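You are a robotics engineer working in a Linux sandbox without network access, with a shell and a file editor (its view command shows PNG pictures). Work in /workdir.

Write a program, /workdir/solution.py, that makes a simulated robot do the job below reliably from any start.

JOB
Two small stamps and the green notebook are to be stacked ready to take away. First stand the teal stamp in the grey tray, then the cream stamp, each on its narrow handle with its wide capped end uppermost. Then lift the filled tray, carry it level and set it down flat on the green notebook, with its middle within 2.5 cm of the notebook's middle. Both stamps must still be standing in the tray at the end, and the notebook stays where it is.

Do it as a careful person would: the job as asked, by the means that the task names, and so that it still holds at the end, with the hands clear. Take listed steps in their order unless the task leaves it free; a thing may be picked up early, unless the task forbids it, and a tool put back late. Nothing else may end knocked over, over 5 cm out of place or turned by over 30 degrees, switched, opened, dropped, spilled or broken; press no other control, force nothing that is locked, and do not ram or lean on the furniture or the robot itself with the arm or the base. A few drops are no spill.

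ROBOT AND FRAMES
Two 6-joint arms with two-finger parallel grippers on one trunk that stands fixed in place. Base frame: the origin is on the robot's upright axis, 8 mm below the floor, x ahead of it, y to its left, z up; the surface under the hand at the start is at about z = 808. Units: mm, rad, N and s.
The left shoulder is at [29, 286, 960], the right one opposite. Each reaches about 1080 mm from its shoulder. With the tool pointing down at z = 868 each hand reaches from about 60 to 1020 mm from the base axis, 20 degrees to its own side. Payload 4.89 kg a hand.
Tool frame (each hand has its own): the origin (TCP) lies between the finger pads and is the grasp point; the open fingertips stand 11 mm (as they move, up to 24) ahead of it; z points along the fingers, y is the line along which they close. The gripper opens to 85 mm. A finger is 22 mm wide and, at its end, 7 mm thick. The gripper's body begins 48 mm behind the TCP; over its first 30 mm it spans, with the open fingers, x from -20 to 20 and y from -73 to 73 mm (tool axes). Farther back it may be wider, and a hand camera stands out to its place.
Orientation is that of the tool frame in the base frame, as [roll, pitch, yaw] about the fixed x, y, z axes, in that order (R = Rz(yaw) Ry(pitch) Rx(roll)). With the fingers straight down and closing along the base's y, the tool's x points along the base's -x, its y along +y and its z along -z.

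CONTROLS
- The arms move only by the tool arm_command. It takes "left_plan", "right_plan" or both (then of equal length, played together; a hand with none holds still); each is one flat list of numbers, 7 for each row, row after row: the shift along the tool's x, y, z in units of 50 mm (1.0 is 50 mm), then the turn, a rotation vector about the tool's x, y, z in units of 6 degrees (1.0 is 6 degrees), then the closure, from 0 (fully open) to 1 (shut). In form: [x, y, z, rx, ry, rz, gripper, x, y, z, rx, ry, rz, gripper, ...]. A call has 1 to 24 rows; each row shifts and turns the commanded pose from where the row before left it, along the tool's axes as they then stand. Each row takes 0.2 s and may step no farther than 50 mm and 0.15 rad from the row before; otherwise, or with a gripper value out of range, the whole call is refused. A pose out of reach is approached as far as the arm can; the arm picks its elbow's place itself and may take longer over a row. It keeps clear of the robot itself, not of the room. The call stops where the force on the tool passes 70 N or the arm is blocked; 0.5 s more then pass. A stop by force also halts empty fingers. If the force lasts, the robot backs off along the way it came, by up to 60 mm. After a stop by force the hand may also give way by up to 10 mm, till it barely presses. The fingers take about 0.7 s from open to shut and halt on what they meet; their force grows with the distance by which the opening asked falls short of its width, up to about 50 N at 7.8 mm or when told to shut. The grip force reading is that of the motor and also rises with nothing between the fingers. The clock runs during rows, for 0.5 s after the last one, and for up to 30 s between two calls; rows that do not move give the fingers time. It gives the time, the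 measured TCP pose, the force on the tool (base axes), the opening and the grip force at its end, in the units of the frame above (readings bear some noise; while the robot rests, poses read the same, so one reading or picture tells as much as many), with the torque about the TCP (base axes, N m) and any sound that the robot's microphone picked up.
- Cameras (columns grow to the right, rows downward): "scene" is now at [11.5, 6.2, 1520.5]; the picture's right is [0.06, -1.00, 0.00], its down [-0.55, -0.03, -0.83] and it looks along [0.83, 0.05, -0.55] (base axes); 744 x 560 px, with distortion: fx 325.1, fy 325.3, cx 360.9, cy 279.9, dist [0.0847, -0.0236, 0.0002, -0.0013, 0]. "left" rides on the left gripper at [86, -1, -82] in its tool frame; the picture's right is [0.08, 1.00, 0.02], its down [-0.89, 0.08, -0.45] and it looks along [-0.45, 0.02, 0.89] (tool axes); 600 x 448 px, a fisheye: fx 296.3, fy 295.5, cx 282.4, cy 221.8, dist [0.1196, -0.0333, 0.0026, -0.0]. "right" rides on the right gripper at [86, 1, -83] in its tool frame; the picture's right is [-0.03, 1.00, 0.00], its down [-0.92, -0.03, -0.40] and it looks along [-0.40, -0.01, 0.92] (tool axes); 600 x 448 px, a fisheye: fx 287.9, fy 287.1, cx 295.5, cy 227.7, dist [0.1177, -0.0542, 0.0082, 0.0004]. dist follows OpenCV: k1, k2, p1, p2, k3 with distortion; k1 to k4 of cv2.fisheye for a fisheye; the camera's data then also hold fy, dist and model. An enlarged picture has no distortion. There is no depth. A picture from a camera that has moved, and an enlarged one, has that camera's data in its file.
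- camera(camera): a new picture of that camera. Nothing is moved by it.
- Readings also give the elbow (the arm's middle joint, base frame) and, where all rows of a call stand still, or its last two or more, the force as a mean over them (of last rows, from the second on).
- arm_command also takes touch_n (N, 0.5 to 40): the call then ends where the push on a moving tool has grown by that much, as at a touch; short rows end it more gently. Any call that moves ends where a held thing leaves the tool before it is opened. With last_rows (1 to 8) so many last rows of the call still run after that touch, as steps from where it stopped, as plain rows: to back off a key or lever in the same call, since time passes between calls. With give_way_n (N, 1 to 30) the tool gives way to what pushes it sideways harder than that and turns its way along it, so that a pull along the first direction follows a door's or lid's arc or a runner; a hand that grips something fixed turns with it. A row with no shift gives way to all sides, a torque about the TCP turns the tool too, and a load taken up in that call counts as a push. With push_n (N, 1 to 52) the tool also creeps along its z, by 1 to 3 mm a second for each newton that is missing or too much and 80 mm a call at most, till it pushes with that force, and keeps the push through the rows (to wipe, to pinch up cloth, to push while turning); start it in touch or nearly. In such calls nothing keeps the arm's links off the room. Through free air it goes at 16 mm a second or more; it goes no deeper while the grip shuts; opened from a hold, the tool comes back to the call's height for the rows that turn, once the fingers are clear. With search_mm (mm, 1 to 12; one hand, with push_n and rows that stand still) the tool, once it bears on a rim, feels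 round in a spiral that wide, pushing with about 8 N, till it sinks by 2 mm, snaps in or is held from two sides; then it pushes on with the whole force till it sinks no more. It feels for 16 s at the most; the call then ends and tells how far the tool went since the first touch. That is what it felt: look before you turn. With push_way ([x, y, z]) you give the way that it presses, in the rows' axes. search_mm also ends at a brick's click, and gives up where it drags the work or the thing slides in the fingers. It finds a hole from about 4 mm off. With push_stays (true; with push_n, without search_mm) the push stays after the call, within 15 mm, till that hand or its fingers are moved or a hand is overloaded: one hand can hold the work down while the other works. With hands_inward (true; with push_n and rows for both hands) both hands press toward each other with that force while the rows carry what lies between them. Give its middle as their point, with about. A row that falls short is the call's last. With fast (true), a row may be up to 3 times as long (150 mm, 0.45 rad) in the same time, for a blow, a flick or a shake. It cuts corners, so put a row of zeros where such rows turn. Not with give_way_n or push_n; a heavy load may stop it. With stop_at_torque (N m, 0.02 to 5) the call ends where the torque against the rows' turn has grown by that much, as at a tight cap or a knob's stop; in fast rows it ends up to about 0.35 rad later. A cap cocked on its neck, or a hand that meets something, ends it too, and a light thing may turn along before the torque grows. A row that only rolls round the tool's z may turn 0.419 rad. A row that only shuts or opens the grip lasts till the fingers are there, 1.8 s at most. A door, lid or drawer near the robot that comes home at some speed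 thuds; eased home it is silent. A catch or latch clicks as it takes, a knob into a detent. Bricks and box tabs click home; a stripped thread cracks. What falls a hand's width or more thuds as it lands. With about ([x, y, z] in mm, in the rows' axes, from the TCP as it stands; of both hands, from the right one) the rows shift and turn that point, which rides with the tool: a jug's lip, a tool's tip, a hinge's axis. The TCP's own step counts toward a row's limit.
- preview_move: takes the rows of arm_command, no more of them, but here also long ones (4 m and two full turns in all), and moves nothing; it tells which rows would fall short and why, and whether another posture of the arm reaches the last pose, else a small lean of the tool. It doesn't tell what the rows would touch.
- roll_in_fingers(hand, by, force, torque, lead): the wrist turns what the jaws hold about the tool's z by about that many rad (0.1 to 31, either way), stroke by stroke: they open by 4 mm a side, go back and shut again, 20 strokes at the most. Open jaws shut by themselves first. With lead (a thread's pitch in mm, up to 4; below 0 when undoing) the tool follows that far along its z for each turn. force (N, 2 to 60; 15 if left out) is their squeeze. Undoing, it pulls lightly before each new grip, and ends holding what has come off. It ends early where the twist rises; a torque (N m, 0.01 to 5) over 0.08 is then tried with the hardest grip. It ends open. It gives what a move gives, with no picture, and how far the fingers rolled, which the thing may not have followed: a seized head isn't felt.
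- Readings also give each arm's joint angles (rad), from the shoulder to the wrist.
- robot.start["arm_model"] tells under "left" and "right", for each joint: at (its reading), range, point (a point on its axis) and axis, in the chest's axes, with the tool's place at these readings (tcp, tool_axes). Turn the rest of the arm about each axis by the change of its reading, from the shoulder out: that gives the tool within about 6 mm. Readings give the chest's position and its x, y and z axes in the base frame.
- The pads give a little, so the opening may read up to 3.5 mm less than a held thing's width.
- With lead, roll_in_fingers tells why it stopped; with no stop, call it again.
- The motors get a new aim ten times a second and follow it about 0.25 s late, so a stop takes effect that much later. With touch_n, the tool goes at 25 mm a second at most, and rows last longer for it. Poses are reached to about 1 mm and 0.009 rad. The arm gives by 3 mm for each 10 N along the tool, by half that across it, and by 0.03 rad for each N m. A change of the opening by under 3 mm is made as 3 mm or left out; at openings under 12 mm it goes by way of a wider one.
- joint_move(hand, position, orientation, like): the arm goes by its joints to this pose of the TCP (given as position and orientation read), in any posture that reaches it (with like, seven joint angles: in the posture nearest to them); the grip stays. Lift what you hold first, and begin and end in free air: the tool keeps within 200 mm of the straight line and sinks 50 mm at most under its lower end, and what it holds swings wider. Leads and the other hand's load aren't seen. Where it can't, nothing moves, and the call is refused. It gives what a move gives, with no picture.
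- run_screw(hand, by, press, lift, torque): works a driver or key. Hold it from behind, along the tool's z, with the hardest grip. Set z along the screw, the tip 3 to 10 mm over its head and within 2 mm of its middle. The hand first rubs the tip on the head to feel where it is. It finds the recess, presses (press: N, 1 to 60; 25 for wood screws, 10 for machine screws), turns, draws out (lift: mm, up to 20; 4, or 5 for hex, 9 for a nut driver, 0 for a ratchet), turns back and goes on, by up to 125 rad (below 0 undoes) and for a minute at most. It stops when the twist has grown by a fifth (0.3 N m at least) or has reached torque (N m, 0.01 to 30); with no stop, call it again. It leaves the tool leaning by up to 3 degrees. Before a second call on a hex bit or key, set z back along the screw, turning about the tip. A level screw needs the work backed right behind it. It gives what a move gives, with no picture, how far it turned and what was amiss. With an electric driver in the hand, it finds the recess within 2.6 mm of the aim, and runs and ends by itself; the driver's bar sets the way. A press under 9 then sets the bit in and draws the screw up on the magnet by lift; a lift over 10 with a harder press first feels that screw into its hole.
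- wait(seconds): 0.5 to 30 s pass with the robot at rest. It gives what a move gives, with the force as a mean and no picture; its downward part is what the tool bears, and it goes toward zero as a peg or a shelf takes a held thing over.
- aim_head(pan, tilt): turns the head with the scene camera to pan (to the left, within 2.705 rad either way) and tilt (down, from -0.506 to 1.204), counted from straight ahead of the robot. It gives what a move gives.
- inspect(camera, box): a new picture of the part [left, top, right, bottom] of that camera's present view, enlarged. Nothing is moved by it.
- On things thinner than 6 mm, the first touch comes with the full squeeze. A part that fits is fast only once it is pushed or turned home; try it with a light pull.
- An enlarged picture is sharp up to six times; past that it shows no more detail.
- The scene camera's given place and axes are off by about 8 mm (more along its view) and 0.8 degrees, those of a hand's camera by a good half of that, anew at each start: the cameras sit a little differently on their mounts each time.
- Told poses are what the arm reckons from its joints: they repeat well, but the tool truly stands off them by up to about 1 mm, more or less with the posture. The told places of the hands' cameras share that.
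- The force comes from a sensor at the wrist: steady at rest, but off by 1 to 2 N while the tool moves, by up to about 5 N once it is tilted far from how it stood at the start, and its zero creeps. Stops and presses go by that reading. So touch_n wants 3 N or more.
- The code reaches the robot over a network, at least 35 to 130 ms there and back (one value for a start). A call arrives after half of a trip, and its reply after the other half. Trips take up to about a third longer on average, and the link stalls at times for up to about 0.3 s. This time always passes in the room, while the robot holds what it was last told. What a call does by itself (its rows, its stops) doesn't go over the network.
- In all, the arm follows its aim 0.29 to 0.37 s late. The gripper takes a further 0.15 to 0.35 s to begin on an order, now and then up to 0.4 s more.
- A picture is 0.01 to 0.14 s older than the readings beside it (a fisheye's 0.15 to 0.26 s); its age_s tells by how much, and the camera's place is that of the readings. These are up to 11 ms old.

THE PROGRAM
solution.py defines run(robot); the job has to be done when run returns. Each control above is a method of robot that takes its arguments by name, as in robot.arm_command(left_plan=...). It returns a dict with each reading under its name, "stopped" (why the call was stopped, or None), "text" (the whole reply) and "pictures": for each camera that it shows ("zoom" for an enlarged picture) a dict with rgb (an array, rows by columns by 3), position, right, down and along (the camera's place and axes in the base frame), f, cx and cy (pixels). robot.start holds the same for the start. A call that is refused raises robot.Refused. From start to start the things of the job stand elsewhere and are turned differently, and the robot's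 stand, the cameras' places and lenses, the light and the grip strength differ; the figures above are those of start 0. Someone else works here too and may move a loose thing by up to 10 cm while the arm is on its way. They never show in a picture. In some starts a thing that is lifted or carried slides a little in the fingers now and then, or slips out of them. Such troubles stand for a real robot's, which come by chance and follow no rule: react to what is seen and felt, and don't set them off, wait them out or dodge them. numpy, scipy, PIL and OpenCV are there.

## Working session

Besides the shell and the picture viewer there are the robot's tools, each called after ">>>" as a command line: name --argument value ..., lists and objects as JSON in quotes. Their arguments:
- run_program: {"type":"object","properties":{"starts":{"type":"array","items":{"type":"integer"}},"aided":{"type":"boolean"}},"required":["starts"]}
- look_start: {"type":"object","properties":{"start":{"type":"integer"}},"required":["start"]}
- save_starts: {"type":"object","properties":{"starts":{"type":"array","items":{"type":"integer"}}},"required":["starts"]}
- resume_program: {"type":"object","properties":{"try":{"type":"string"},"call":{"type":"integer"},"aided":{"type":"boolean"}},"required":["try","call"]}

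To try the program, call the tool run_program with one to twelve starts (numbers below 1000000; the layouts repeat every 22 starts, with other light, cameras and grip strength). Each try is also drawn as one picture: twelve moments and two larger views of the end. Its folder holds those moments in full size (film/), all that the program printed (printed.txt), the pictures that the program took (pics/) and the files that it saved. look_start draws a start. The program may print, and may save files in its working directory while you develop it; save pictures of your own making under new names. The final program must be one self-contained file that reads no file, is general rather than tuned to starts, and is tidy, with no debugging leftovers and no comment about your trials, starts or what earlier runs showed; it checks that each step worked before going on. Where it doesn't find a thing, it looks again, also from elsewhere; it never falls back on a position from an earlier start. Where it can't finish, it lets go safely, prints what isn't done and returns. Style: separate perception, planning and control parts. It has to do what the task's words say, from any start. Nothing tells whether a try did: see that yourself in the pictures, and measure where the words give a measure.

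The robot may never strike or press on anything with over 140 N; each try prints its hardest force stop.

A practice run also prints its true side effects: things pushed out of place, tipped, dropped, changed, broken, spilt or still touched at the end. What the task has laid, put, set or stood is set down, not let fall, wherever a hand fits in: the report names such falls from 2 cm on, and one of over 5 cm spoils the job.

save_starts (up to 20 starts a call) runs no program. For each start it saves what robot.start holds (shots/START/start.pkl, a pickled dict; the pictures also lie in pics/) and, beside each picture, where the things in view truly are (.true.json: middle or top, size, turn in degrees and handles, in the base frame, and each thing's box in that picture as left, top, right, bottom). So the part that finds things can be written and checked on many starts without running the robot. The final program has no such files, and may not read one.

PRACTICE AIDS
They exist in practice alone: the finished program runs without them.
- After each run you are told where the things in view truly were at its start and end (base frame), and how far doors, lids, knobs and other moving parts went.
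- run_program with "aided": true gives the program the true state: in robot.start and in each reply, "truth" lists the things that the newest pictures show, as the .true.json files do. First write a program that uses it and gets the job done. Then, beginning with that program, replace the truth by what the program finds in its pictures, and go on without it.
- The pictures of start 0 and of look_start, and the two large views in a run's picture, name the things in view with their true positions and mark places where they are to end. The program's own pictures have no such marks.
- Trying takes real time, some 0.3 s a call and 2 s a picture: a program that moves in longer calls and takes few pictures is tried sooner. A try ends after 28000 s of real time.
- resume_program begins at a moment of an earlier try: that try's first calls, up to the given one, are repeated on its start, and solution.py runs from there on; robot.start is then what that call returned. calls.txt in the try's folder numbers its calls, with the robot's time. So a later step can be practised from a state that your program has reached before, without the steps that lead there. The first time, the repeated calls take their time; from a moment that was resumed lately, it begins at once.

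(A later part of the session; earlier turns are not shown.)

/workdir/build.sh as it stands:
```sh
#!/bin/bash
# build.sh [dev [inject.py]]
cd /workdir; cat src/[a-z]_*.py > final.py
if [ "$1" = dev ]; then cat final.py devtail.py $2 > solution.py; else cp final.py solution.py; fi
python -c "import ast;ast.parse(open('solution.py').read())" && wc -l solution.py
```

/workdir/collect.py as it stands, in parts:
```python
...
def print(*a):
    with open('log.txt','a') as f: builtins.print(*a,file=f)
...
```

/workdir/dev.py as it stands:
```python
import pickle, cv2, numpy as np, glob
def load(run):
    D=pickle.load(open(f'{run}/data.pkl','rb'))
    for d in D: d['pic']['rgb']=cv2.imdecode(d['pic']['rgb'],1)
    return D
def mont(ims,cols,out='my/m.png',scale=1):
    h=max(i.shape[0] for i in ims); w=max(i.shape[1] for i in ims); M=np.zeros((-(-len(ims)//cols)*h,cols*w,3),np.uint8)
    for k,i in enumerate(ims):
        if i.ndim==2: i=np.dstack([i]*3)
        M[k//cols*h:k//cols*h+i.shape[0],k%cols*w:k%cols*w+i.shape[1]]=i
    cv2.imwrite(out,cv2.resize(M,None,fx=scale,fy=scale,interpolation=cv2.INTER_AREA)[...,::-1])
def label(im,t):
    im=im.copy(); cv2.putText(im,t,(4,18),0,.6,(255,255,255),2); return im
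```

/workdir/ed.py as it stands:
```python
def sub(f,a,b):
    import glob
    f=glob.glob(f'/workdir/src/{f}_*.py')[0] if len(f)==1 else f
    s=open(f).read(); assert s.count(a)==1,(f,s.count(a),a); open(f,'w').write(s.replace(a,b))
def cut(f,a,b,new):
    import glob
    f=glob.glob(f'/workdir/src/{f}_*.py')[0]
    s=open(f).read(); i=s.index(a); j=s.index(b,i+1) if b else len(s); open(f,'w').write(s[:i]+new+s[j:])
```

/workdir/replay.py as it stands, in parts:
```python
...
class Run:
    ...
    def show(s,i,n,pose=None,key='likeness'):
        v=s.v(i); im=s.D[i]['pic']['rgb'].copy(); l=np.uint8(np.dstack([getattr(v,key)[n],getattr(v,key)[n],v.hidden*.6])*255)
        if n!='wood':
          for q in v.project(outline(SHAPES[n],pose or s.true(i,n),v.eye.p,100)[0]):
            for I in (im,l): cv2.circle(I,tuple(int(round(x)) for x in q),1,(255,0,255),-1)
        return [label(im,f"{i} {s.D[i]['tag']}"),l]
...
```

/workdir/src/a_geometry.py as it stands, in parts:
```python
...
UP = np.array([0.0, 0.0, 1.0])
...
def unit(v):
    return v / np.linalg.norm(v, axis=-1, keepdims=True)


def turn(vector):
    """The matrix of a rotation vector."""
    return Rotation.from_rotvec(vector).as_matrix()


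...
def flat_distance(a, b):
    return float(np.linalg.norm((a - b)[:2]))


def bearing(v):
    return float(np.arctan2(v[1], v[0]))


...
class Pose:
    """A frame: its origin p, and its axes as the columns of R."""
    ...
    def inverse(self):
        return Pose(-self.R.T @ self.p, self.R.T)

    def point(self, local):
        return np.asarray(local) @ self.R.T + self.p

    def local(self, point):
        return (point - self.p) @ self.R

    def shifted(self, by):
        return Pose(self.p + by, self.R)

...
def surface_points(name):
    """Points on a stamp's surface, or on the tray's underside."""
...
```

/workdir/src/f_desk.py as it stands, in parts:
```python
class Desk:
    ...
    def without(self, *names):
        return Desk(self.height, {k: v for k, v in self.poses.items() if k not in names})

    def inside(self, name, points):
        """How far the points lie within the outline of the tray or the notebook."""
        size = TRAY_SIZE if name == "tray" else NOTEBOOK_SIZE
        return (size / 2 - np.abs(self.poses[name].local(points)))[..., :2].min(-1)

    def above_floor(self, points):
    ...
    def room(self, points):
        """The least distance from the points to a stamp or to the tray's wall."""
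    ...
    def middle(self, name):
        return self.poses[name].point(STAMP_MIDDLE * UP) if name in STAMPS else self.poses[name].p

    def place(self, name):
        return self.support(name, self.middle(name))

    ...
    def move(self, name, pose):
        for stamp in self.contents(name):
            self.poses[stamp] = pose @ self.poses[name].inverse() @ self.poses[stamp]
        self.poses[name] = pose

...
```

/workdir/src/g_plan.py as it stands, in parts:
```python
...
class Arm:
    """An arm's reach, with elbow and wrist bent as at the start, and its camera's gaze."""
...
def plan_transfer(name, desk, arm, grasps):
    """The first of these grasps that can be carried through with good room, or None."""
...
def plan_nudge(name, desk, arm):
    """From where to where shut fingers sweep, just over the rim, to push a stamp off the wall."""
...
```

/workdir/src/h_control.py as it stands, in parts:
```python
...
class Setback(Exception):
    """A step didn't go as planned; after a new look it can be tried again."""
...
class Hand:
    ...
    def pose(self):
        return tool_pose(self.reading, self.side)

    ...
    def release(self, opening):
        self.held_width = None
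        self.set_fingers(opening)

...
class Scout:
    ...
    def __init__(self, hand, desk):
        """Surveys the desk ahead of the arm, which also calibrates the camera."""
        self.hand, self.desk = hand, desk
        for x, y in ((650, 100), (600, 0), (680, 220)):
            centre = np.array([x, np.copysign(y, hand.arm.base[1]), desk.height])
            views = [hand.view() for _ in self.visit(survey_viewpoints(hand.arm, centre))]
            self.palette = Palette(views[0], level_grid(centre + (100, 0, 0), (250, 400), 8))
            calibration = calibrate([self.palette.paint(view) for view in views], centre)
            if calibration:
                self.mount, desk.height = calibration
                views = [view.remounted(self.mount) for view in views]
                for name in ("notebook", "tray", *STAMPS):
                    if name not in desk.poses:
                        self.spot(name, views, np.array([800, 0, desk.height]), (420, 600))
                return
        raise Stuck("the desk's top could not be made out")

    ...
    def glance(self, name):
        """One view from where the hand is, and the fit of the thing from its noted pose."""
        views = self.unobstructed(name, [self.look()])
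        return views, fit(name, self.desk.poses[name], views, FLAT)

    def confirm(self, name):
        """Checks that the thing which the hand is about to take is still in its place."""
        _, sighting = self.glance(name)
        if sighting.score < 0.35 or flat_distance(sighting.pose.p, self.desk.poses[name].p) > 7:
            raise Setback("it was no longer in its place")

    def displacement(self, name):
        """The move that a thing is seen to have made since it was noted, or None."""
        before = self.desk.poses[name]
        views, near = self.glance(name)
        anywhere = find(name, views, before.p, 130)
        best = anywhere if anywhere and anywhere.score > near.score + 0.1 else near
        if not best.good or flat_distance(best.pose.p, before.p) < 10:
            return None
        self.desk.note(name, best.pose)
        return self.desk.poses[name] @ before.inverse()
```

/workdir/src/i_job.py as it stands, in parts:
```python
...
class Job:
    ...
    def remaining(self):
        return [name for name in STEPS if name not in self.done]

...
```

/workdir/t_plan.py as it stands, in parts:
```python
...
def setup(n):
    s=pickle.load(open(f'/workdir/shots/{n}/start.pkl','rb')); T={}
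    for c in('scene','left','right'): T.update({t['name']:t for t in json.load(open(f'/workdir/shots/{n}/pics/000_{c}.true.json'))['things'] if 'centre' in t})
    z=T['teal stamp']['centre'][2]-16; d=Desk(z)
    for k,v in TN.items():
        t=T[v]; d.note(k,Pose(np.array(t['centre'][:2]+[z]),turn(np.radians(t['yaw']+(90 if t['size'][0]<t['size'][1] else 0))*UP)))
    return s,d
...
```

>>> run_program --starts '[18,17,16,20,26,27,28,29]' --aided true

```text
start 18: the program crashed; ended at 360 s after 196 calls; force stops 0; side effects: none; picture: runs/010_start18/film.png
truly, at the start (base frame, mm): teal stamp middle [614.0, -54.0, 818.0], turned -79.0 degrees; grey stamp tray top [545.0, 271.0, 806.0], turned -95.0 degrees; cream stamp middle [617.0, -156.0, 818.0], turned -86.0 degrees; grey stamp tray middle [545.0, 271.0, 813.0], turned -95.0 degrees; green notebook middle [830.0, 0.0, 808.0], turned 1.0 degrees; cream stamp cap middle [617.0, -156.0, 832.0], turned -86.0 degrees; teal stamp cap middle [614.0, -54.0, 832.0], turned -79.0 degrees; stamped sheet middle [826.0, -244.0, 802.0], its own corners [[733.0, -133.0, 804.0], [718.0, -345.0, 802.0], [923.0, -357.0, 805.0], [932.0, -142.0, 802.0]], 100% lying open; violet ink pad lid middle [757.0, -417.0, 814.0], turned to -0.0 degrees (shut 0.0, open 178.0); violet ink pad middle [756.0, -418.0, 807.0], turned -142.0 degrees; blank white sheet middle [826.0, 430.0, 802.0], its own corners [[749.0, 533.0, 805.0], [754.0, 323.0, 805.0], [902.0, 327.0, 802.0], [897.0, 537.0, 802.0]], 100% lying open
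truly, at the end (base frame, mm): teal stamp middle [844.0, -28.0, 835.0], turned -34.0 degrees; grey stamp tray top [833.0, 0.0, 819.0], turned -140.0 degrees; cream stamp middle [803.0, 23.0, 835.0], turned -37.0 degrees; grey stamp tray middle [833.0, 0.0, 826.0], turned -140.0 degrees; green notebook middle [830.0, 0.0, 808.0], turned 1.0 degrees
truly, parts that move: violet ink pad lid turns from 0 (shut) to 178 (open) degrees: -0 at the start, -0 to -0 on the way, -0 at the end; red ink pad lid turns from 0 (shut) to 178 (open) degrees: -0 at the start, -0 to -0 on the way, -0 at the end
INJECT tip cream
Trying again to stand the cream stamp in the tray: it slipped out of the fingers.
Trying again to set the filled tray on the notebook: it slipped out of the fingers.
Trying again to stand the teal stamp in the tray: it was no longer in its place.
Traceback (most recent call last):
  File "solution.py", line 1276, in run
    _run(R)
    ~~~~^^^
  File "solution.py", line 1212, in run
    for name in job.remaining():
                ~~~~~~~~~~~~~^^
TypeError: 'list' object is not callable

start 17: the program crashed; ended at 256 s after 141 calls; force stops 0; side effects: none; picture: runs/010_start17/film.png
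truly, at the start (base frame, mm): teal stamp middle [638.0, -109.0, 820.0], turned -99.0 degrees; grey stamp tray top [600.0, 81.0, 808.0], turned -74.0 degrees; cream stamp middle [641.0, -202.0, 820.0], turned -100.0 degrees; grey stamp tray middle [600.0, 81.0, 815.0], turned -74.0 degrees; green notebook middle [928.0, 52.0, 810.0], turned 84.0 degrees; cream stamp cap middle [641.0, -202.0, 834.0], turned -100.0 degrees; teal stamp cap middle [638.0, -109.0, 834.0], turned -99.0 degrees; blank white sheet middle [856.0, 379.0, 804.0], its own corners [[780.0, 482.0, 807.0], [785.0, 273.0, 807.0], [933.0, 276.0, 804.0], [928.0, 486.0, 804.0]], 100% lying open
truly, at the end (base frame, mm): teal stamp middle [965.0, 46.0, 837.0], turned -72.0 degrees; grey stamp tray top [930.0, 56.0, 821.0], turned -96.0 degrees; cream stamp middle [890.0, 53.0, 837.0], turned -132.0 degrees; grey stamp tray middle [930.0, 56.0, 828.0], turned -96.0 degrees; green notebook middle [928.0, 52.0, 810.0], turned 84.0 degrees
truly, parts that move: violet ink pad lid turns from 0 (shut) to 178 (open) degrees: -0 at the start, -0 to -0 on the way, -0 at the end; red ink pad lid turns from 0 (shut) to 178 (open) degrees: -0 at the start, -0 to -0 on the way, -0 at the end
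INJECT tipin cream
Trying again to stand the cream stamp in the tray: it slipped out of the fingers.
Trying again to stand the cream stamp in the tray: the left arm was stopped on its way.
Traceback (most recent call last):
  File "solution.py", line 1276, in run
    _run(R)
    ~~~~^^^
  File "solution.py", line 1212, in run
    for name in job.remaining():
                ~~~~~~~~~~~~~^^
TypeError: 'list' object is not callable

start 16: the program crashed; ended at 224 s after 120 calls; force stops 0; side effects: none; picture: runs/010_start16/film.png
truly, at the start (base frame, mm): teal stamp middle [678.0, -72.0, 817.0], turned -95.0 degrees; grey stamp tray top [824.0, 228.0, 805.0], turned -103.0 degrees; cream stamp middle [681.0, -166.0, 817.0], turned -89.0 degrees; grey stamp tray middle [824.0, 228.0, 812.0], turned -103.0 degrees; green notebook middle [865.0, 6.0, 807.0], turned 50.0 degrees; cream stamp cap middle [681.0, -166.0, 831.0], turned -89.0 degrees; teal stamp cap middle [678.0, -72.0, 831.0], turned -95.0 degrees; violet ink pad lid middle [772.0, -413.0, 813.0], turned to -0.0 degrees (shut 0.0, open 178.0); violet ink pad middle [773.0, -413.0, 806.0], turned -73.0 degrees; stamped sheet middle [881.0, -244.0, 801.0], its own corners [[790.0, -132.0, 803.0], [772.0, -344.0, 801.0], [976.0, -359.0, 804.0], [989.0, -145.0, 801.0]], 100% lying open
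truly, at the end (base frame, mm): teal stamp middle [846.0, 15.0, 834.0], turned -96.0 degrees; grey stamp tray top [866.0, 9.0, 818.0], turned -130.0 degrees; cream stamp middle [889.0, -21.0, 834.0], turned -94.0 degrees; grey stamp tray middle [866.0, 9.0, 825.0], turned -130.0 degrees; green notebook middle [865.0, 6.0, 807.0], turned 50.0 degrees
truly, parts that move: violet ink pad lid turns from 0 (shut) to 178 (open) degrees: -0 at the start, -0 to -0 on the way, -0 at the end; red ink pad lid turns from 0 (shut) to 178 (open) degrees: -0 at the start, -0 to -0 on the way, -0 at the end
INJECT tip teal
Trying again to stand the teal stamp in the tray: it slipped out of the fingers.
Traceback (most recent call last):
  File "solution.py", line 1276, in run
    _run(R)
    ~~~~^^^
  File "solution.py", line 1212, in run
    for name in job.remaining():
                ~~~~~~~~~~~~~^^
TypeError: 'list' object is not callable

start 20: the program crashed; ended at 431 s after 234 calls; force stops 0; side effects: none; picture: runs/010_start20/film.png
truly, at the start (base frame, mm): teal stamp middle [604.0, -49.0, 823.0], turned -80.0 degrees; grey stamp tray top [514.0, 107.0, 811.0], turned -98.0 degrees; cream stamp middle [624.0, -155.0, 823.0], turned -105.0 degrees; grey stamp tray middle [514.0, 107.0, 818.0], turned -98.0 degrees; green notebook middle [839.0, 6.0, 814.0], turned 28.0 degrees; cream stamp cap middle [624.0, -155.0, 837.0], turned -105.0 degrees; teal stamp cap middle [604.0, -49.0, 837.0], turned -80.0 degrees; violet ink pad lid middle [733.0, -418.0, 819.0], turned to -0.0 degrees (shut 0.0, open 178.0); blank white sheet middle [809.0, 437.0, 808.0], its own corners [[731.0, 538.0, 810.0], [740.0, 329.0, 811.0], [888.0, 335.0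, 808.0], [878.0, 545.0, 808.0]], 100% lying open; violet ink pad middle [733.0, -419.0, 812.0], turned -108.0 degrees; stamped sheet middle [823.0, -237.0, 808.0], its own corners [[728.0, -128.0, 810.0], [718.0, -340.0, 808.0], [923.0, -347.0, 811.0], [928.0, -133.0, 808.0]], 100% lying open
truly, at the end (base frame, mm): teal stamp middle [886.0, -16.0, 840.0], turned -178.0 degrees; grey stamp tray top [841.0, 5.0, 824.0], turned -145.0 degrees; cream stamp middle [824.0, 40.0, 840.0], turned 143.0 degrees; grey stamp tray middle [841.0, 5.0, 831.0], turned -145.0 degrees; green notebook middle [839.0, 6.0, 814.0], turned 28.0 degrees
truly, parts that move: violet ink pad lid turns from 0 (shut) to 178 (open) degrees: -0 at the start, -0 to -0 on the way, -0 at the end; red ink pad lid turns from 0 (shut) to 178 (open) degrees: -0 at the start, -0 to -0 on the way, -0 at the end
INJECT tipin teal
Trying again to stand the teal stamp in the tray: it slipped out of the fingers.
Trying again to set the filled tray on the notebook: it slipped out of the fingers.
Trying again to stand the cream stamp in the tray: it was no longer in its place.
Trying again to stand the cream stamp in the tray: it was no longer in its place.
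Trying again to stand the cream stamp in the tray: it was no longer in its place.
Traceback (most recent call last):
  File "solution.py", line 1276, in run
    _run(R)
    ~~~~^^^
  File "solution.py", line 1212, in run
    for name in job.remaining():
                ~~~~~~~~~~~~~^^
TypeError: 'list' object is not callable

start 26: the program crashed; ended at 485 s after 277 calls; force stops 0; side effects: stamp cream tipped; picture: runs/010_start26/film.png
truly, at the start (base frame, mm): teal stamp middle [649.0, -6.0, 813.0], turned -84.0 degrees; grey stamp tray top [650.0, 100.0, 801.0], turned -95.0 degrees; cream stamp middle [673.0, -121.0, 813.0], turned -70.0 degrees; grey stamp tray middle [650.0, 100.0, 808.0], turned -95.0 degrees; green notebook middle [893.0, 89.0, 803.0], turned -13.0 degrees; cream stamp cap middle [673.0, -121.0, 827.0], turned -70.0 degrees; teal stamp cap middle [649.0, -6.0, 827.0], turned -84.0 degrees; stamped sheet middle [893.0, -156.0, 797.0], its own corners [[786.0, -60.0, 799.0], [801.0, -272.0, 797.0], [1005.0, -255.0, 800.0], [984.0, -41.0, 797.0]], 100% lying open; blank white sheet middle [799.0, 510.0, 797.0], its own corners [[708.0, 602.0, 800.0], [743.0, 395.0, 801.0], [889.0, 419.0, 797.0], [854.0, 626.0, 797.0]], 100% lying open
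truly, at the end (base frame, mm): teal stamp middle [686.0, 87.0, 817.0], turned -64.0 degrees; grey stamp tray top [652.0, 99.0, 801.0], turned -95.0 degrees; cream stamp middle [598.0, 100.0, 813.0], turned -16.0 degrees; grey stamp tray middle [652.0, 99.0, 808.0], turned -95.0 degrees; green notebook middle [893.0, 89.0, 803.0], turned -13.0 degrees
truly, parts that move: violet ink pad lid turns from 0 (shut) to 178 (open) degrees: -0 at the start, -0 to -0 on the way, -0 at the end
INJECT tipin cream
Trying again to stand the cream stamp in the tray: it slipped out of the fingers.
Trying again to stand the cream stamp in the tray: it was no longer in its place.
Trying again to stand the cream stamp in the tray: it was no longer in its place.
Trying again to stand the cream stamp in the tray: it was no longer in its place.
Trying again to stand the cream stamp in the tray: it was no longer in its place.
Trying again to stand the cream stamp in the tray: it was no longer in its place.
Trying again to stand the cream stamp in the tray: it was no longer in its place.
Trying again to stand the cream stamp in the tray: it was no longer in its place.
Trying again to stand the cream stamp in the tray: it was no longer in its place.
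Trying again to stand the cream stamp in the tray: it was no longer in its place.
Trying again to stand the cream stamp in the tray: it was no longer in its place.
Trying again to stand the cream stamp in the tray: it was no longer in its place.
Trying again to stand the cream stamp in the tray: it was no longer in its place.
Trying again to stand the cream stamp in the tray: it was no longer in its place.
Trying again to stand the cream stamp in the tray: it was no longer in its place.
Trying again to stand the cream stamp in the tray: it was no longer in its place.
Trying again to stand the cream stamp in the tray: it was no longer in its place.
Traceback (most recent call last):
  File "solution.py", line 1276, in run
    _run(R)
    ~~~~^^^
  File "solution.py", line 1212, in run
    for name in job.remaining():
                ~~~~~~~~~~~~~^^
TypeError: 'list' object is not callable

start 27: the program crashed; ended at 186 s after 101 calls; force stops 0; side effects: none; picture: runs/010_start27/film.png
truly, at the start (base frame, mm): teal stamp middle [685.0, 4.0, 819.0], turned -106.0 degrees; grey stamp tray top [752.0, 225.0, 807.0], turned -99.0 degrees; cream stamp middle [682.0, -107.0, 819.0], turned -84.0 degrees; grey stamp tray middle [752.0, 225.0, 814.0], turned -99.0 degrees; green notebook middle [843.0, 65.0, 809.0], turned -73.0 degrees; cream stamp cap middle [682.0, -107.0, 833.0], turned -84.0 degrees; teal stamp cap middle [685.0, 4.0, 833.0], turned -106.0 degrees; stamped sheet middle [908.0, -171.0, 803.0], its own corners [[806.0, -69.0, 805.0], [810.0, -281.0, 803.0], [1015.0, -275.0, 806.0], [1006.0, -60.0, 803.0]], 100% lying open; blank white sheet middle [850.0, 500.0, 803.0], its own corners [[765.0, 596.0, 806.0], [789.0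, 388.0, 807.0], [936.0, 404.0, 803.0], [912.0, 613.0, 803.0]], 100% lying open; violet ink pad lid middle [874.0, -346.0, 815.0], turned to -0.0 degrees (shut 0.0, open 178.0); violet ink pad middle [873.0, -346.0, 808.0], turned -140.0 degrees
truly, at the end (base frame, mm): teal stamp middle [880.0, 65.0, 836.0], turned -65.0 degrees; grey stamp tray top [844.0, 63.0, 820.0], turned -73.0 degrees; cream stamp middle [808.0, 46.0, 836.0], turned -37.0 degrees; grey stamp tray middle [844.0, 63.0, 827.0], turned -73.0 degrees; green notebook middle [843.0, 65.0, 809.0], turned -73.0 degrees
truly, parts that move: violet ink pad lid turns from 0 (shut) to 178 (open) degrees: -0 at the start, -0 to -0 on the way, -0 at the end; red ink pad lid turns from 0 (shut) to 178 (open) degrees: -0 at the start, -0 to -0 on the way, -0 at the end
INJECT tip cream
Trying again to stand the cream stamp in the tray: it slipped out of the fingers.
Traceback (most recent call last):
  File "solution.py", line 1276, in run
    _run(R)
    ~~~~^^^
  File "solution.py", line 1212, in run
    for name in job.remaining():
                ~~~~~~~~~~~~~^^
TypeError: 'list' object is not callable

start 28: the program crashed; ended at 221 s after 119 calls; force stops 0; side effects: none; picture: runs/010_start28/film.png
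truly, at the start (base frame, mm): teal stamp middle [633.0, -18.0, 809.0], turned -92.0 degrees; grey stamp tray top [766.0, 220.0, 797.0], turned -69.0 degrees; cream stamp middle [629.0, -125.0, 809.0], turned -103.0 degrees; grey stamp tray middle [766.0, 220.0, 804.0], turned -69.0 degrees; green notebook middle [987.0, 163.0, 800.0], turned 3.0 degrees; cream stamp cap middle [629.0, -125.0, 823.0], turned -103.0 degrees; teal stamp cap middle [633.0, -18.0, 823.0], turned -92.0 degrees; blank white sheet middle [776.0, 496.0, 794.0], its own corners [[688.0, 590.0, 796.0], [717.0, 382.0, 797.0], [864.0, 403.0, 793.0], [834.0, 610.0, 793.0]], 100% lying open; stamped sheet middle [853.0, -173.0, 794.0], its own corners [[748.0, -74.0, 796.0], [757.0, -286.0, 793.0], [962.0, -274.0, 797.0], [947.0, -60.0, 793.0]], 100% lying open
truly, at the end (base frame, mm): teal stamp middle [1025.0, 169.0, 826.0], turned -44.0 degrees; grey stamp tray top [990.0, 164.0, 810.0], turned -69.0 degrees; cream stamp middle [957.0, 142.0, 826.0], turned -69.0 degrees; grey stamp tray middle [990.0, 164.0, 817.0], turned -69.0 degrees; green notebook middle [987.0, 163.0, 800.0], turned 3.0 degrees
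truly, parts that move: violet ink pad lid turns from 0 (shut) to 178 (open) degrees: -0 at the start, -0 to -0 on the way, -0 at the end; red ink pad lid turns from 0 (shut) to 178 (open) degrees: -0 at the start, -0 to -0 on the way, -0 at the end
INJECT tipin cream
Trying again to stand the cream stamp in the tray: it slipped out of the fingers.
Trying again to stand the cream stamp in the tray: it was no longer in its place.
Traceback (most recent call last):
  File "solution.py", line 1276, in run
    _run(R)
    ~~~~^^^
  File "solution.py", line 1212, in run
    for name in job.remaining():
                ~~~~~~~~~~~~~^^
TypeError: 'list' object is not callable

start 29: the program crashed; ended at 282 s after 147 calls; force stops 0; side effects: none; picture: runs/010_start29/film.png
truly, at the start (base frame, mm): teal stamp middle [689.0, 6.0, 814.0], turned -102.0 degrees; grey stamp tray top [725.0, 222.0, 802.0], turned -80.0 degrees; cream stamp middle [689.0, -97.0, 814.0], turned -94.0 degrees; grey stamp tray middle [725.0, 222.0, 809.0], turned -80.0 degrees; green notebook middle [937.0, 108.0, 804.0], turned 10.0 degrees; cream stamp cap middle [689.0, -97.0, 828.0], turned -94.0 degrees; teal stamp cap middle [689.0, 6.0, 828.0], turned -102.0 degrees; blank white sheet middle [817.0, 514.0, 798.0], its own corners [[727.0, 605.0, 801.0], [762.0, 398.0, 801.0], [908.0, 423.0, 798.0], [872.0, 630.0, 798.0]], 100% lying open; violet ink pad lid middle [848.0, -360.0, 810.0], turned to -0.0 degrees (shut 0.0, open 178.0); violet ink pad middle [849.0, -361.0, 803.0], turned -75.0 degrees; stamped sheet middle [913.0, -153.0, 798.0], its own corners [[805.0, -57.0, 800.0], [821.0, -269.0, 798.0], [1025.0, -251.0, 801.0], [1003.0, -37.0, 798.0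]], 100% lying open; red ink pad lid middle [951.0, 553.0, 810.0], turned to -0.0 degrees (shut 0.0, open 178.0)
truly, at the end (base frame, mm): teal stamp middle [908.0, 123.0, 831.0], turned 90.0 degrees; grey stamp tray top [940.0, 109.0, 815.0], turned -126.0 degrees; cream stamp middle [965.0, 82.0, 831.0], turned -100.0 degrees; grey stamp tray middle [940.0, 109.0, 822.0], turned -126.0 degrees; green notebook middle [937.0, 108.0, 804.0], turned 10.0 degrees
truly, parts that move: violet ink pad lid turns from 0 (shut) to 178 (open) degrees: -0 at the start, -0 to -0 on the way, -0 at the end; red ink pad lid turns from 0 (shut) to 178 (open) degrees: -0 at the start, -0 to -0 on the way, -0 at the end
INJECT tipin teal
Trying again to stand the teal stamp in the tray: it slipped out of the fingers.
Trying again to stand the teal stamp in the tray: it was no longer in its place.
Trying again to stand the teal stamp in the tray: it was no longer in its place.
Traceback (most recent call last):
  File "solution.py", line 1276, in run
    _run(R)
    ~~~~^^^
  File "solution.py", line 1212, in run
    for name in job.remaining():
                ~~~~~~~~~~~~~^^
TypeError: 'list' object is not callable
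```

```bash
cd /workdir && python summ.py 010
```

```text
(no output)
```

```bash
cd /workdir && python - <<'E'
from ed import *
sub('i','job.remaining()','job.remaining')
sub('summ.py',"    T=[{","    P=re.sub(r'Trying again to (?:stand the|set the filled) (\\w+)[^:]*: ',r'\\1:',P.split('Traceback')[0]).replace('it slipped out of the fingers.','slip').replace('it was no longer in its place.','gone')[:260]\n    T=[{")
E
grep -h -B5 -A2 "stopped in" runs/010_start17/log.txt | grep -B5 -A2 " transfer\| move .*stopped\|\.move .*stopped" | cut -c1-190 | head -12; for n in 18 20; do grep -B3 -A1 "left the tool\|held thing" runs/010_start$n/log.txt | tail -5| cut -c1-150; done; grep "PLAN\|GLANCE\|PIC\|FIND.*cream" runs/010_start26/log.txt | tail -13 | cut -c7-130 | tr '\n' ';'
python - <<'E'
from replay import *
import re
ims=[]
for n in (26,18,29,20):
    L=open(f'runs/010_start{n}/log.txt').read().split('\n'); R=Run(f'runs/010_start{n}'); pic=0
    for i,l in enumerate(L):
        if 'PIC' in l: pic=int(l.split()[1])
        if 'confirm' in l and 'withdraw' in L[i+1]: ims+=R.show(pic,l.split()[2],Pose(*R.D[pic]['known'][l.split()[2]])); print(l); break
mont(ims,4,scale=.75)
E
```

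```text
      PIC 21
      GLANCE pick.confirm cream [585, 66, 820] L85 s0.67 v0.79 err [2, 0, 0] T87 (0.1s)
113.3 l pick.grip.set_fingers        [575.4, 69.5, 832.7] F [-1.0, 1.6, -2.0] w 45.6 gf 0.0
115.6 l pick.grip.set_fingers        [575.2, 69.8, 833.7] F [-1.5, 1.5, -1.5] w 36.0 gf 29.0
      TRUE teal [636, 83, 824] y-50 t0 | cream [584, 66, 819] y149 t85 | tray [599, 78, 815] y-74 t0 | notebook [928, 52, 810] y84 t0
116.1 l move                         [575.2, 69.9, 833.9] F [-1.3, 1.3, -2.4] w 36.0 gf 29.1 stopped in row 1 (left hand): the held thing left the tool; the comman
      TRUE teal [636, 83, 824] y-50 t0 | cream [584, 66, 820] y149 t85 | tray [599, 78, 815] y-74 t0 | notebook [928, 52, 810] y84 t0
117.4 l withdraw.lower               [575.2, 69.9, 833.5] F [-1.3, 1.5, -1.7] w 36.0 gf 28.9 stopped in row 4 (left hand): the force on the tool changed by as much
198.7 r pick.grip.set_fingers        [537.5, 221.7, 833.5] F [0.3, -0.1, -0.2] w 13.6 gf 0.1
200.6 r pick.grip.set_fingers        [537.5, 221.7, 833.6] F [0.6, -0.2, -0.5] w 2.9 gf 62.5
      TRUE teal [579, 259, 822] y-53 t0 | cream [507, 282, 822] y12 t0 | tray [545, 270, 813] y-94 t0 | notebook [830, 0, 808] y1 t0
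202.4 r move                         [537.3, 221.8, 867.4] F [0.4, 0.5, 0.0] w 0.0 gf 54.5 stopped in row 7 (right hand): the held thing left the tool
      TRUE teal [583, 274, 821] y10 t96 | cream [505, 290, 822] y14 t0 | tray [545, 268, 813] y-95 t0 | notebook [830, 0, 808] y1 t0
172.9 r pick.grip.set_fingers        [500.9, 57.7, 839.2] F [-0.5, 0.2, -0.4] w 13.3 gf 0.0
174.7 r pick.grip.set_fingers        [500.9, 57.7, 839.2] F [-0.2, 0.0, -0.4] w 2.7 gf 51.4
      TRUE teal [554, 116, 827] y-135 t0 | cream [477, 117, 827] y-126 t0 | tray [510, 106, 818] y-98 t0 | notebook [839, 6, 814] y28 t0
176.5 r move                         [501.0, 56.8, 872.1] F [-0.9, 0.3, -0.4] w 0.0 gf 44.5 stopped in row 7 (right hand): the held thing left the too
      TRUE teal [556, 120, 827] y-132 t0 | cream [475, 130, 823] y150 t87 | tray [509, 104, 818] y-99 t0 | notebook [839, 6, 814] y28 t0
GLANCE pick.confirm cream [590, 66, 813] L86 s0.22 v1.00 err [-8, -34, 0] T87 (0.1s);PIC 106;PIC 107;PIC 108;PIC 109;FIND locate.spot cream [598, 100, 813] L86 s0.91 v1.00 err [0, 0, 0] T87 (0.7s);PLAN_TRANSFER cream standing_grasps [604, 123, 829] [0, 35, -104] o60.0 room 2.6 lift 30 -> [629, 93, 842] [0, -51, -5] (0.1;PIC 110;GLANCE pick.confirm cream [597, 99, 814] L86 s0.65 v1.00 err [-1, -1, 1] T87 (0.1s);PIC 111;GLANCE pick.confirm cream [588, 67, 813] L86 s0.18 v1.00 err [-10, -33, 0] T87 (0.1s);PIC 112;PIC 113;      GLANCE pick.confirm cream [584, 67, 814] L85 s0.26 v1.00 err [-13, -33, 1] T87 (0.1s)
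      GLANCE pick.confirm teal [584, 239, 817] L89 s0.38 v0.70 err [3, -23, -1] T87 (0.1s)
      GLANCE pick.confirm teal [686, -5, 811] L81 s0.39 v1.00 err [-3, -8, 1] T87 (0.1s)
      GLANCE pick.confirm cream [601, -47, 817] L86 s0.99 v1.00 err [-5, 2, -2] T87 (0.1s)
```

View /workdir/my/m.png

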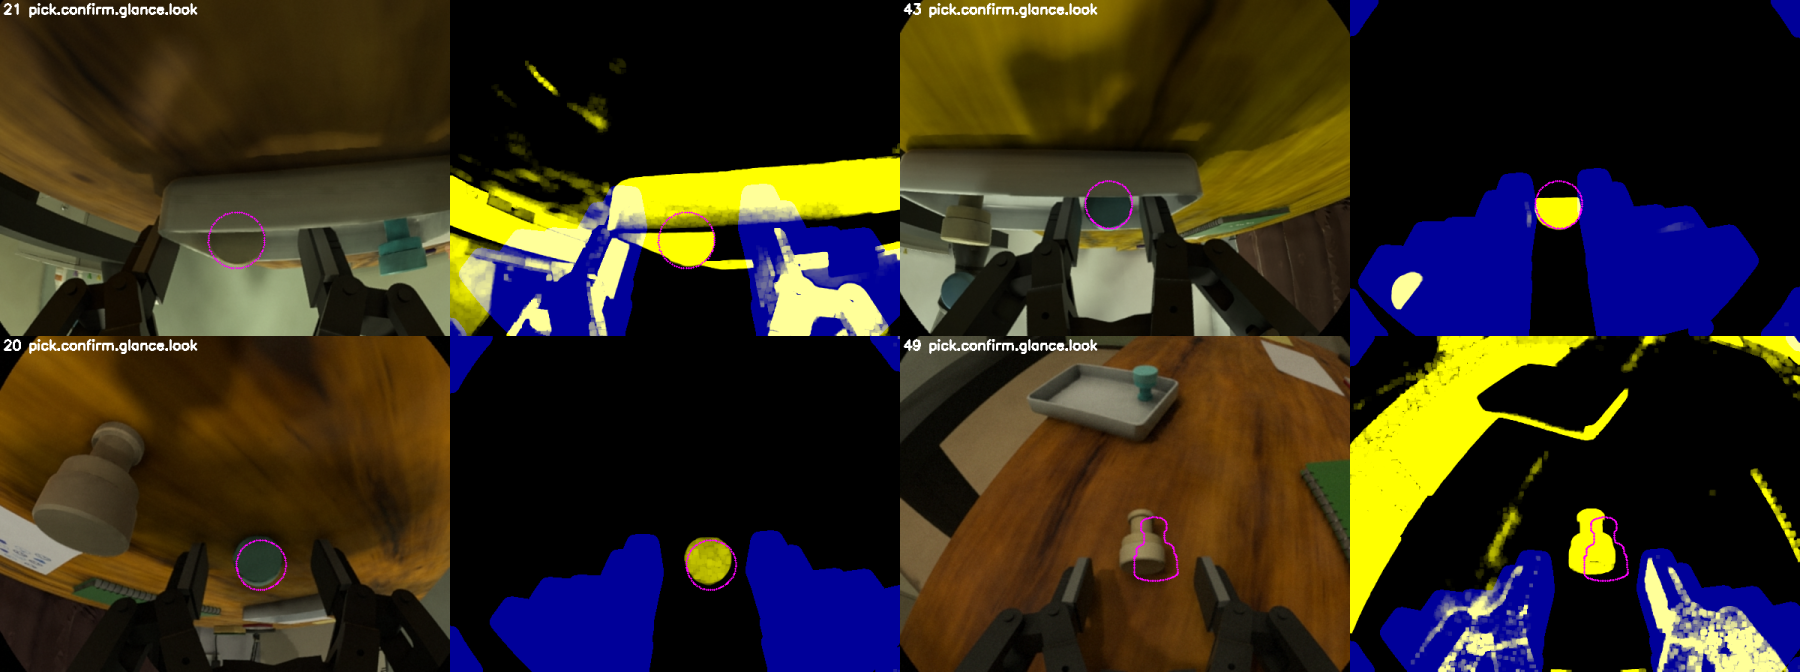

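```bash
cd /workdir && python - <<'E'
from ed import *
cut('h','    def confirm(','    def displacement(','''    def confirm(self, name):
        """Checks that the thing which the hand is about to take is still in its place.

        A view that grazes the desk can't tell. Nor can one that doubted this same place
        before, since two close views have then found the thing there again.
        """
        noted = self.desk.middle(name)
        views, sighting = self.glance(name)
        if unit(views[0].eye.p - noted)[2] < 0.4:
            return
        if any(flat_distance(noted, place) < 4 for place in self.doubted):
            return
        if sighting.score < 0.35 or flat_distance(sighting.pose.p, self.desk.poses[name].p) > 7:
            self.doubted.append(noted)
            raise Setback("it was no longer in its place")

''')
sub('h','''        self.hand, self.desk = hand, desk
''','''        self.hand, self.desk = hand, desk
        self.doubted = []
''')
E
./build.sh dev; cat > t_cov.py <<'E'
from t_plan import *
import collections
rng=np.random.default_rng(1); C=collections.Counter(); tm=0
for it in range(int(sys.argv[1])):
    n=it%22; s,d=setup(n); arms=[Arm(s,'left'),Arm(s,'right')]
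    tr=d.poses['tray']; nb=d.poses['notebook']; where=['start','start','nb'][it%3]
    if where=='nb': tr=Pose(nb.p+13*UP,tr.R)
    d.poses['tray']=tr
    while True:
        d.poses['cream']=Pose(tr.point([-36+rng.normal()*6,-8+rng.normal()*10,4]),np.eye(3))
        yaw=rng.uniform(0,6.28); R=turn(yaw*UP)@turn([0,np.radians(87),0])
        p=Pose(tr.point([rng.uniform(-10,75),rng.uniform(-50,50),4+10]),R); pts=p.point(surface_points('teal'))
        l=tr.local(pts); sh=np.minimum([72,47]-l.max(0)[:2],0)+np.maximum([-72,-47]-l.min(0)[:2],0)
        p=p.shifted(tr.R@[*sh,0])
        if d.without('teal','tray').room(p.point(surface_points('teal')))>-3: break
    d.poses['teal']=p; t0=time.time(); res='none'
    for nm,f in (('direct L',lambda:plan_transfer('teal',d,arms[0],standing_grasps)),('direct R',lambda:plan_transfer('teal',d,arms[1],standing_grasps)),('lay L',lambda:plan_transfer('teal',d,arms[0],laying_grasps)),('lay R',lambda:plan_transfer('teal',d,arms[1],laying_grasps)),('nudge',lambda:plan_nudge('teal',d,arms[0]))):
        t=f()
        if t:
            res=nm
            if 'lay' in nm:
                d.move('teal',t.release@t.grasp.tool.inverse()@p)
                res+=' then '+str([bool(plan_transfer('teal',d,a,standing_grasps)) for a in arms])
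            break
    C[where,res]+=1; tm=max(tm,time.time()-t0)
for k in sorted(C): print(k,C[k])
print(tm)
E
python t_cov.py 200
```

```text
1289 solution.py
Still running in the background as job /tmp/bash_jobs.1000/739a5eb31a82 (pid 3552).
```

```bash
cd /workdir && kill -- -$(cat /tmp/bash_jobs.1000/739a5eb31a82/pid); OMP_NUM_THREADS=1 OPENBLAS_NUM_THREADS=1 timeout 300 python -m cProfile -s cumtime t_cov.py 14 | head -32 | cut -c1-130
```

```text
('nb', 'lay L then [True, True]') 1
('nb', 'nudge') 3
('start', 'direct L') 4
('start', 'lay L then [True, True]') 1
('start', 'none') 1
('start', 'nudge') 4
2.119501829147339
         2887484 function calls (2871268 primitive calls) in 5.482 seconds

   Ordered by: cumulative time

   ncalls  tottime  percall  cumtime  percall filename:lineno(function)
    515/1    0.004    0.000    5.485    5.485 {built-in method builtins.exec}
        1    0.003    0.003    5.485    5.485 t_cov.py:1(<module>)
       46    0.014    0.000    4.583    0.100 final.py:805(plan_transfer)
     6329    0.011    0.000    2.149    0.000 final.py:780(fits)
    18597    0.257    0.000    2.048    0.000 final.py:505(inside)
       36    0.035    0.001    2.046    0.057 final.py:787(route)
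    61703    1.816    0.000    1.816    0.000 {method 'reduce' of 'numpy.ufunc' objects}
     7917    0.126    0.000    1.776    0.000 final.py:510(above_floor)
    31208    0.013    0.000    1.558    0.000 {method 'min' of 'numpy.ndarray' objects}
    31208    0.008    0.000    1.546    0.000 _methods.py:45(_amin)
     2889    0.284    0.000    1.343    0.000 final.py:524(room)
       71    0.003    0.000    1.172    0.017 __init__.py:1(<module>)
    42696    0.891    0.000    0.891    0.000 final.py:85(local)
     8697    0.076    0.000    0.614    0.000 final.py:638(reaches)
    629/1    0.007    0.000    0.434    0.434 <frozen importlib._bootstrap>:1349(_find_and_load)
    627/1    0.002    0.000    0.434    0.434 <frozen importlib._bootstrap>:1304(_find_and_load_unlocked)
    600/1    0.001    0.000    0.434    0.434 <frozen importlib._bootstrap>:911(_load_unlocked)
    490/1    0.001    0.000    0.434    0.434 <frozen importlib._bootstrap_external>:1017(exec_module)
   1474/3    0.002    0.000    0.434    0.145 <frozen importlib._bootstrap>:480(_call_with_frames_removed)
        1    0.000    0.000    0.433    0.433 t_plan.py:1(<module>)
```

```bash
cd /workdir && python - <<'E'
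from ed import *
sub('f','''        return (size / 2 - np.abs(self.poses[name].local(points)))[..., :2].min(-1)
''','''        depths = size / 2 - np.abs(self.poses[name].local(points))
        return np.minimum(depths[..., 0], depths[..., 1])
''')
sub('t_cov.py',"    C[where,res]+=1;","    if time.time()-t0>3 or res=='none': print(it,where,res,round(time.time()-t0,1),np.round(tr.local(p.point(30*UP))),np.round(np.degrees(bearing(tr.R.T@p.R[:,2]))),np.round(tr.local(d.poses['cream'].p)),flush=True)\n    C[where,res]+=1;")
sub('t_cov.py',"import collections","import collections,faulthandler; faulthandler.dump_traceback_later(110)")
E
./build.sh dev; export OMP_NUM_THREADS=1 OPENBLAS_NUM_THREADS=1; timeout 120 python t_cov.py 200
```

```text
1290 solution.py
3 start none 0.2 [-10.   1.  16.] 125.0 [-32.  -8.   4.]
14 nb none 0.0 [50. -9. 16.] -36.0 [-34.   4.   4.]
17 nb lay L then [False, False] 22.1 [44.  2. 16.] 43.0 [-31.  -1.   4.]
20 nb lay R then [False, True] 33.4 [58.  4. 16.] 79.0 [-29.  -4.   4.]
23 nb none 0.1 [ 12. -34.  16.] -107.0 [-32.   7.   4.]
35 nb none 0.1 [ 59. -16.  16.] 84.0 [-43.  -2.   4.]Timeout (0:01:50)!
Thread 0x00007f6fc36aa780 (most recent call first):
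  File "/workdir/final.py", line 801 in route
  File "/workdir/final.py", line 815 in plan_transfer
  File "/workdir/t_cov.py", line 23 in <module>
```

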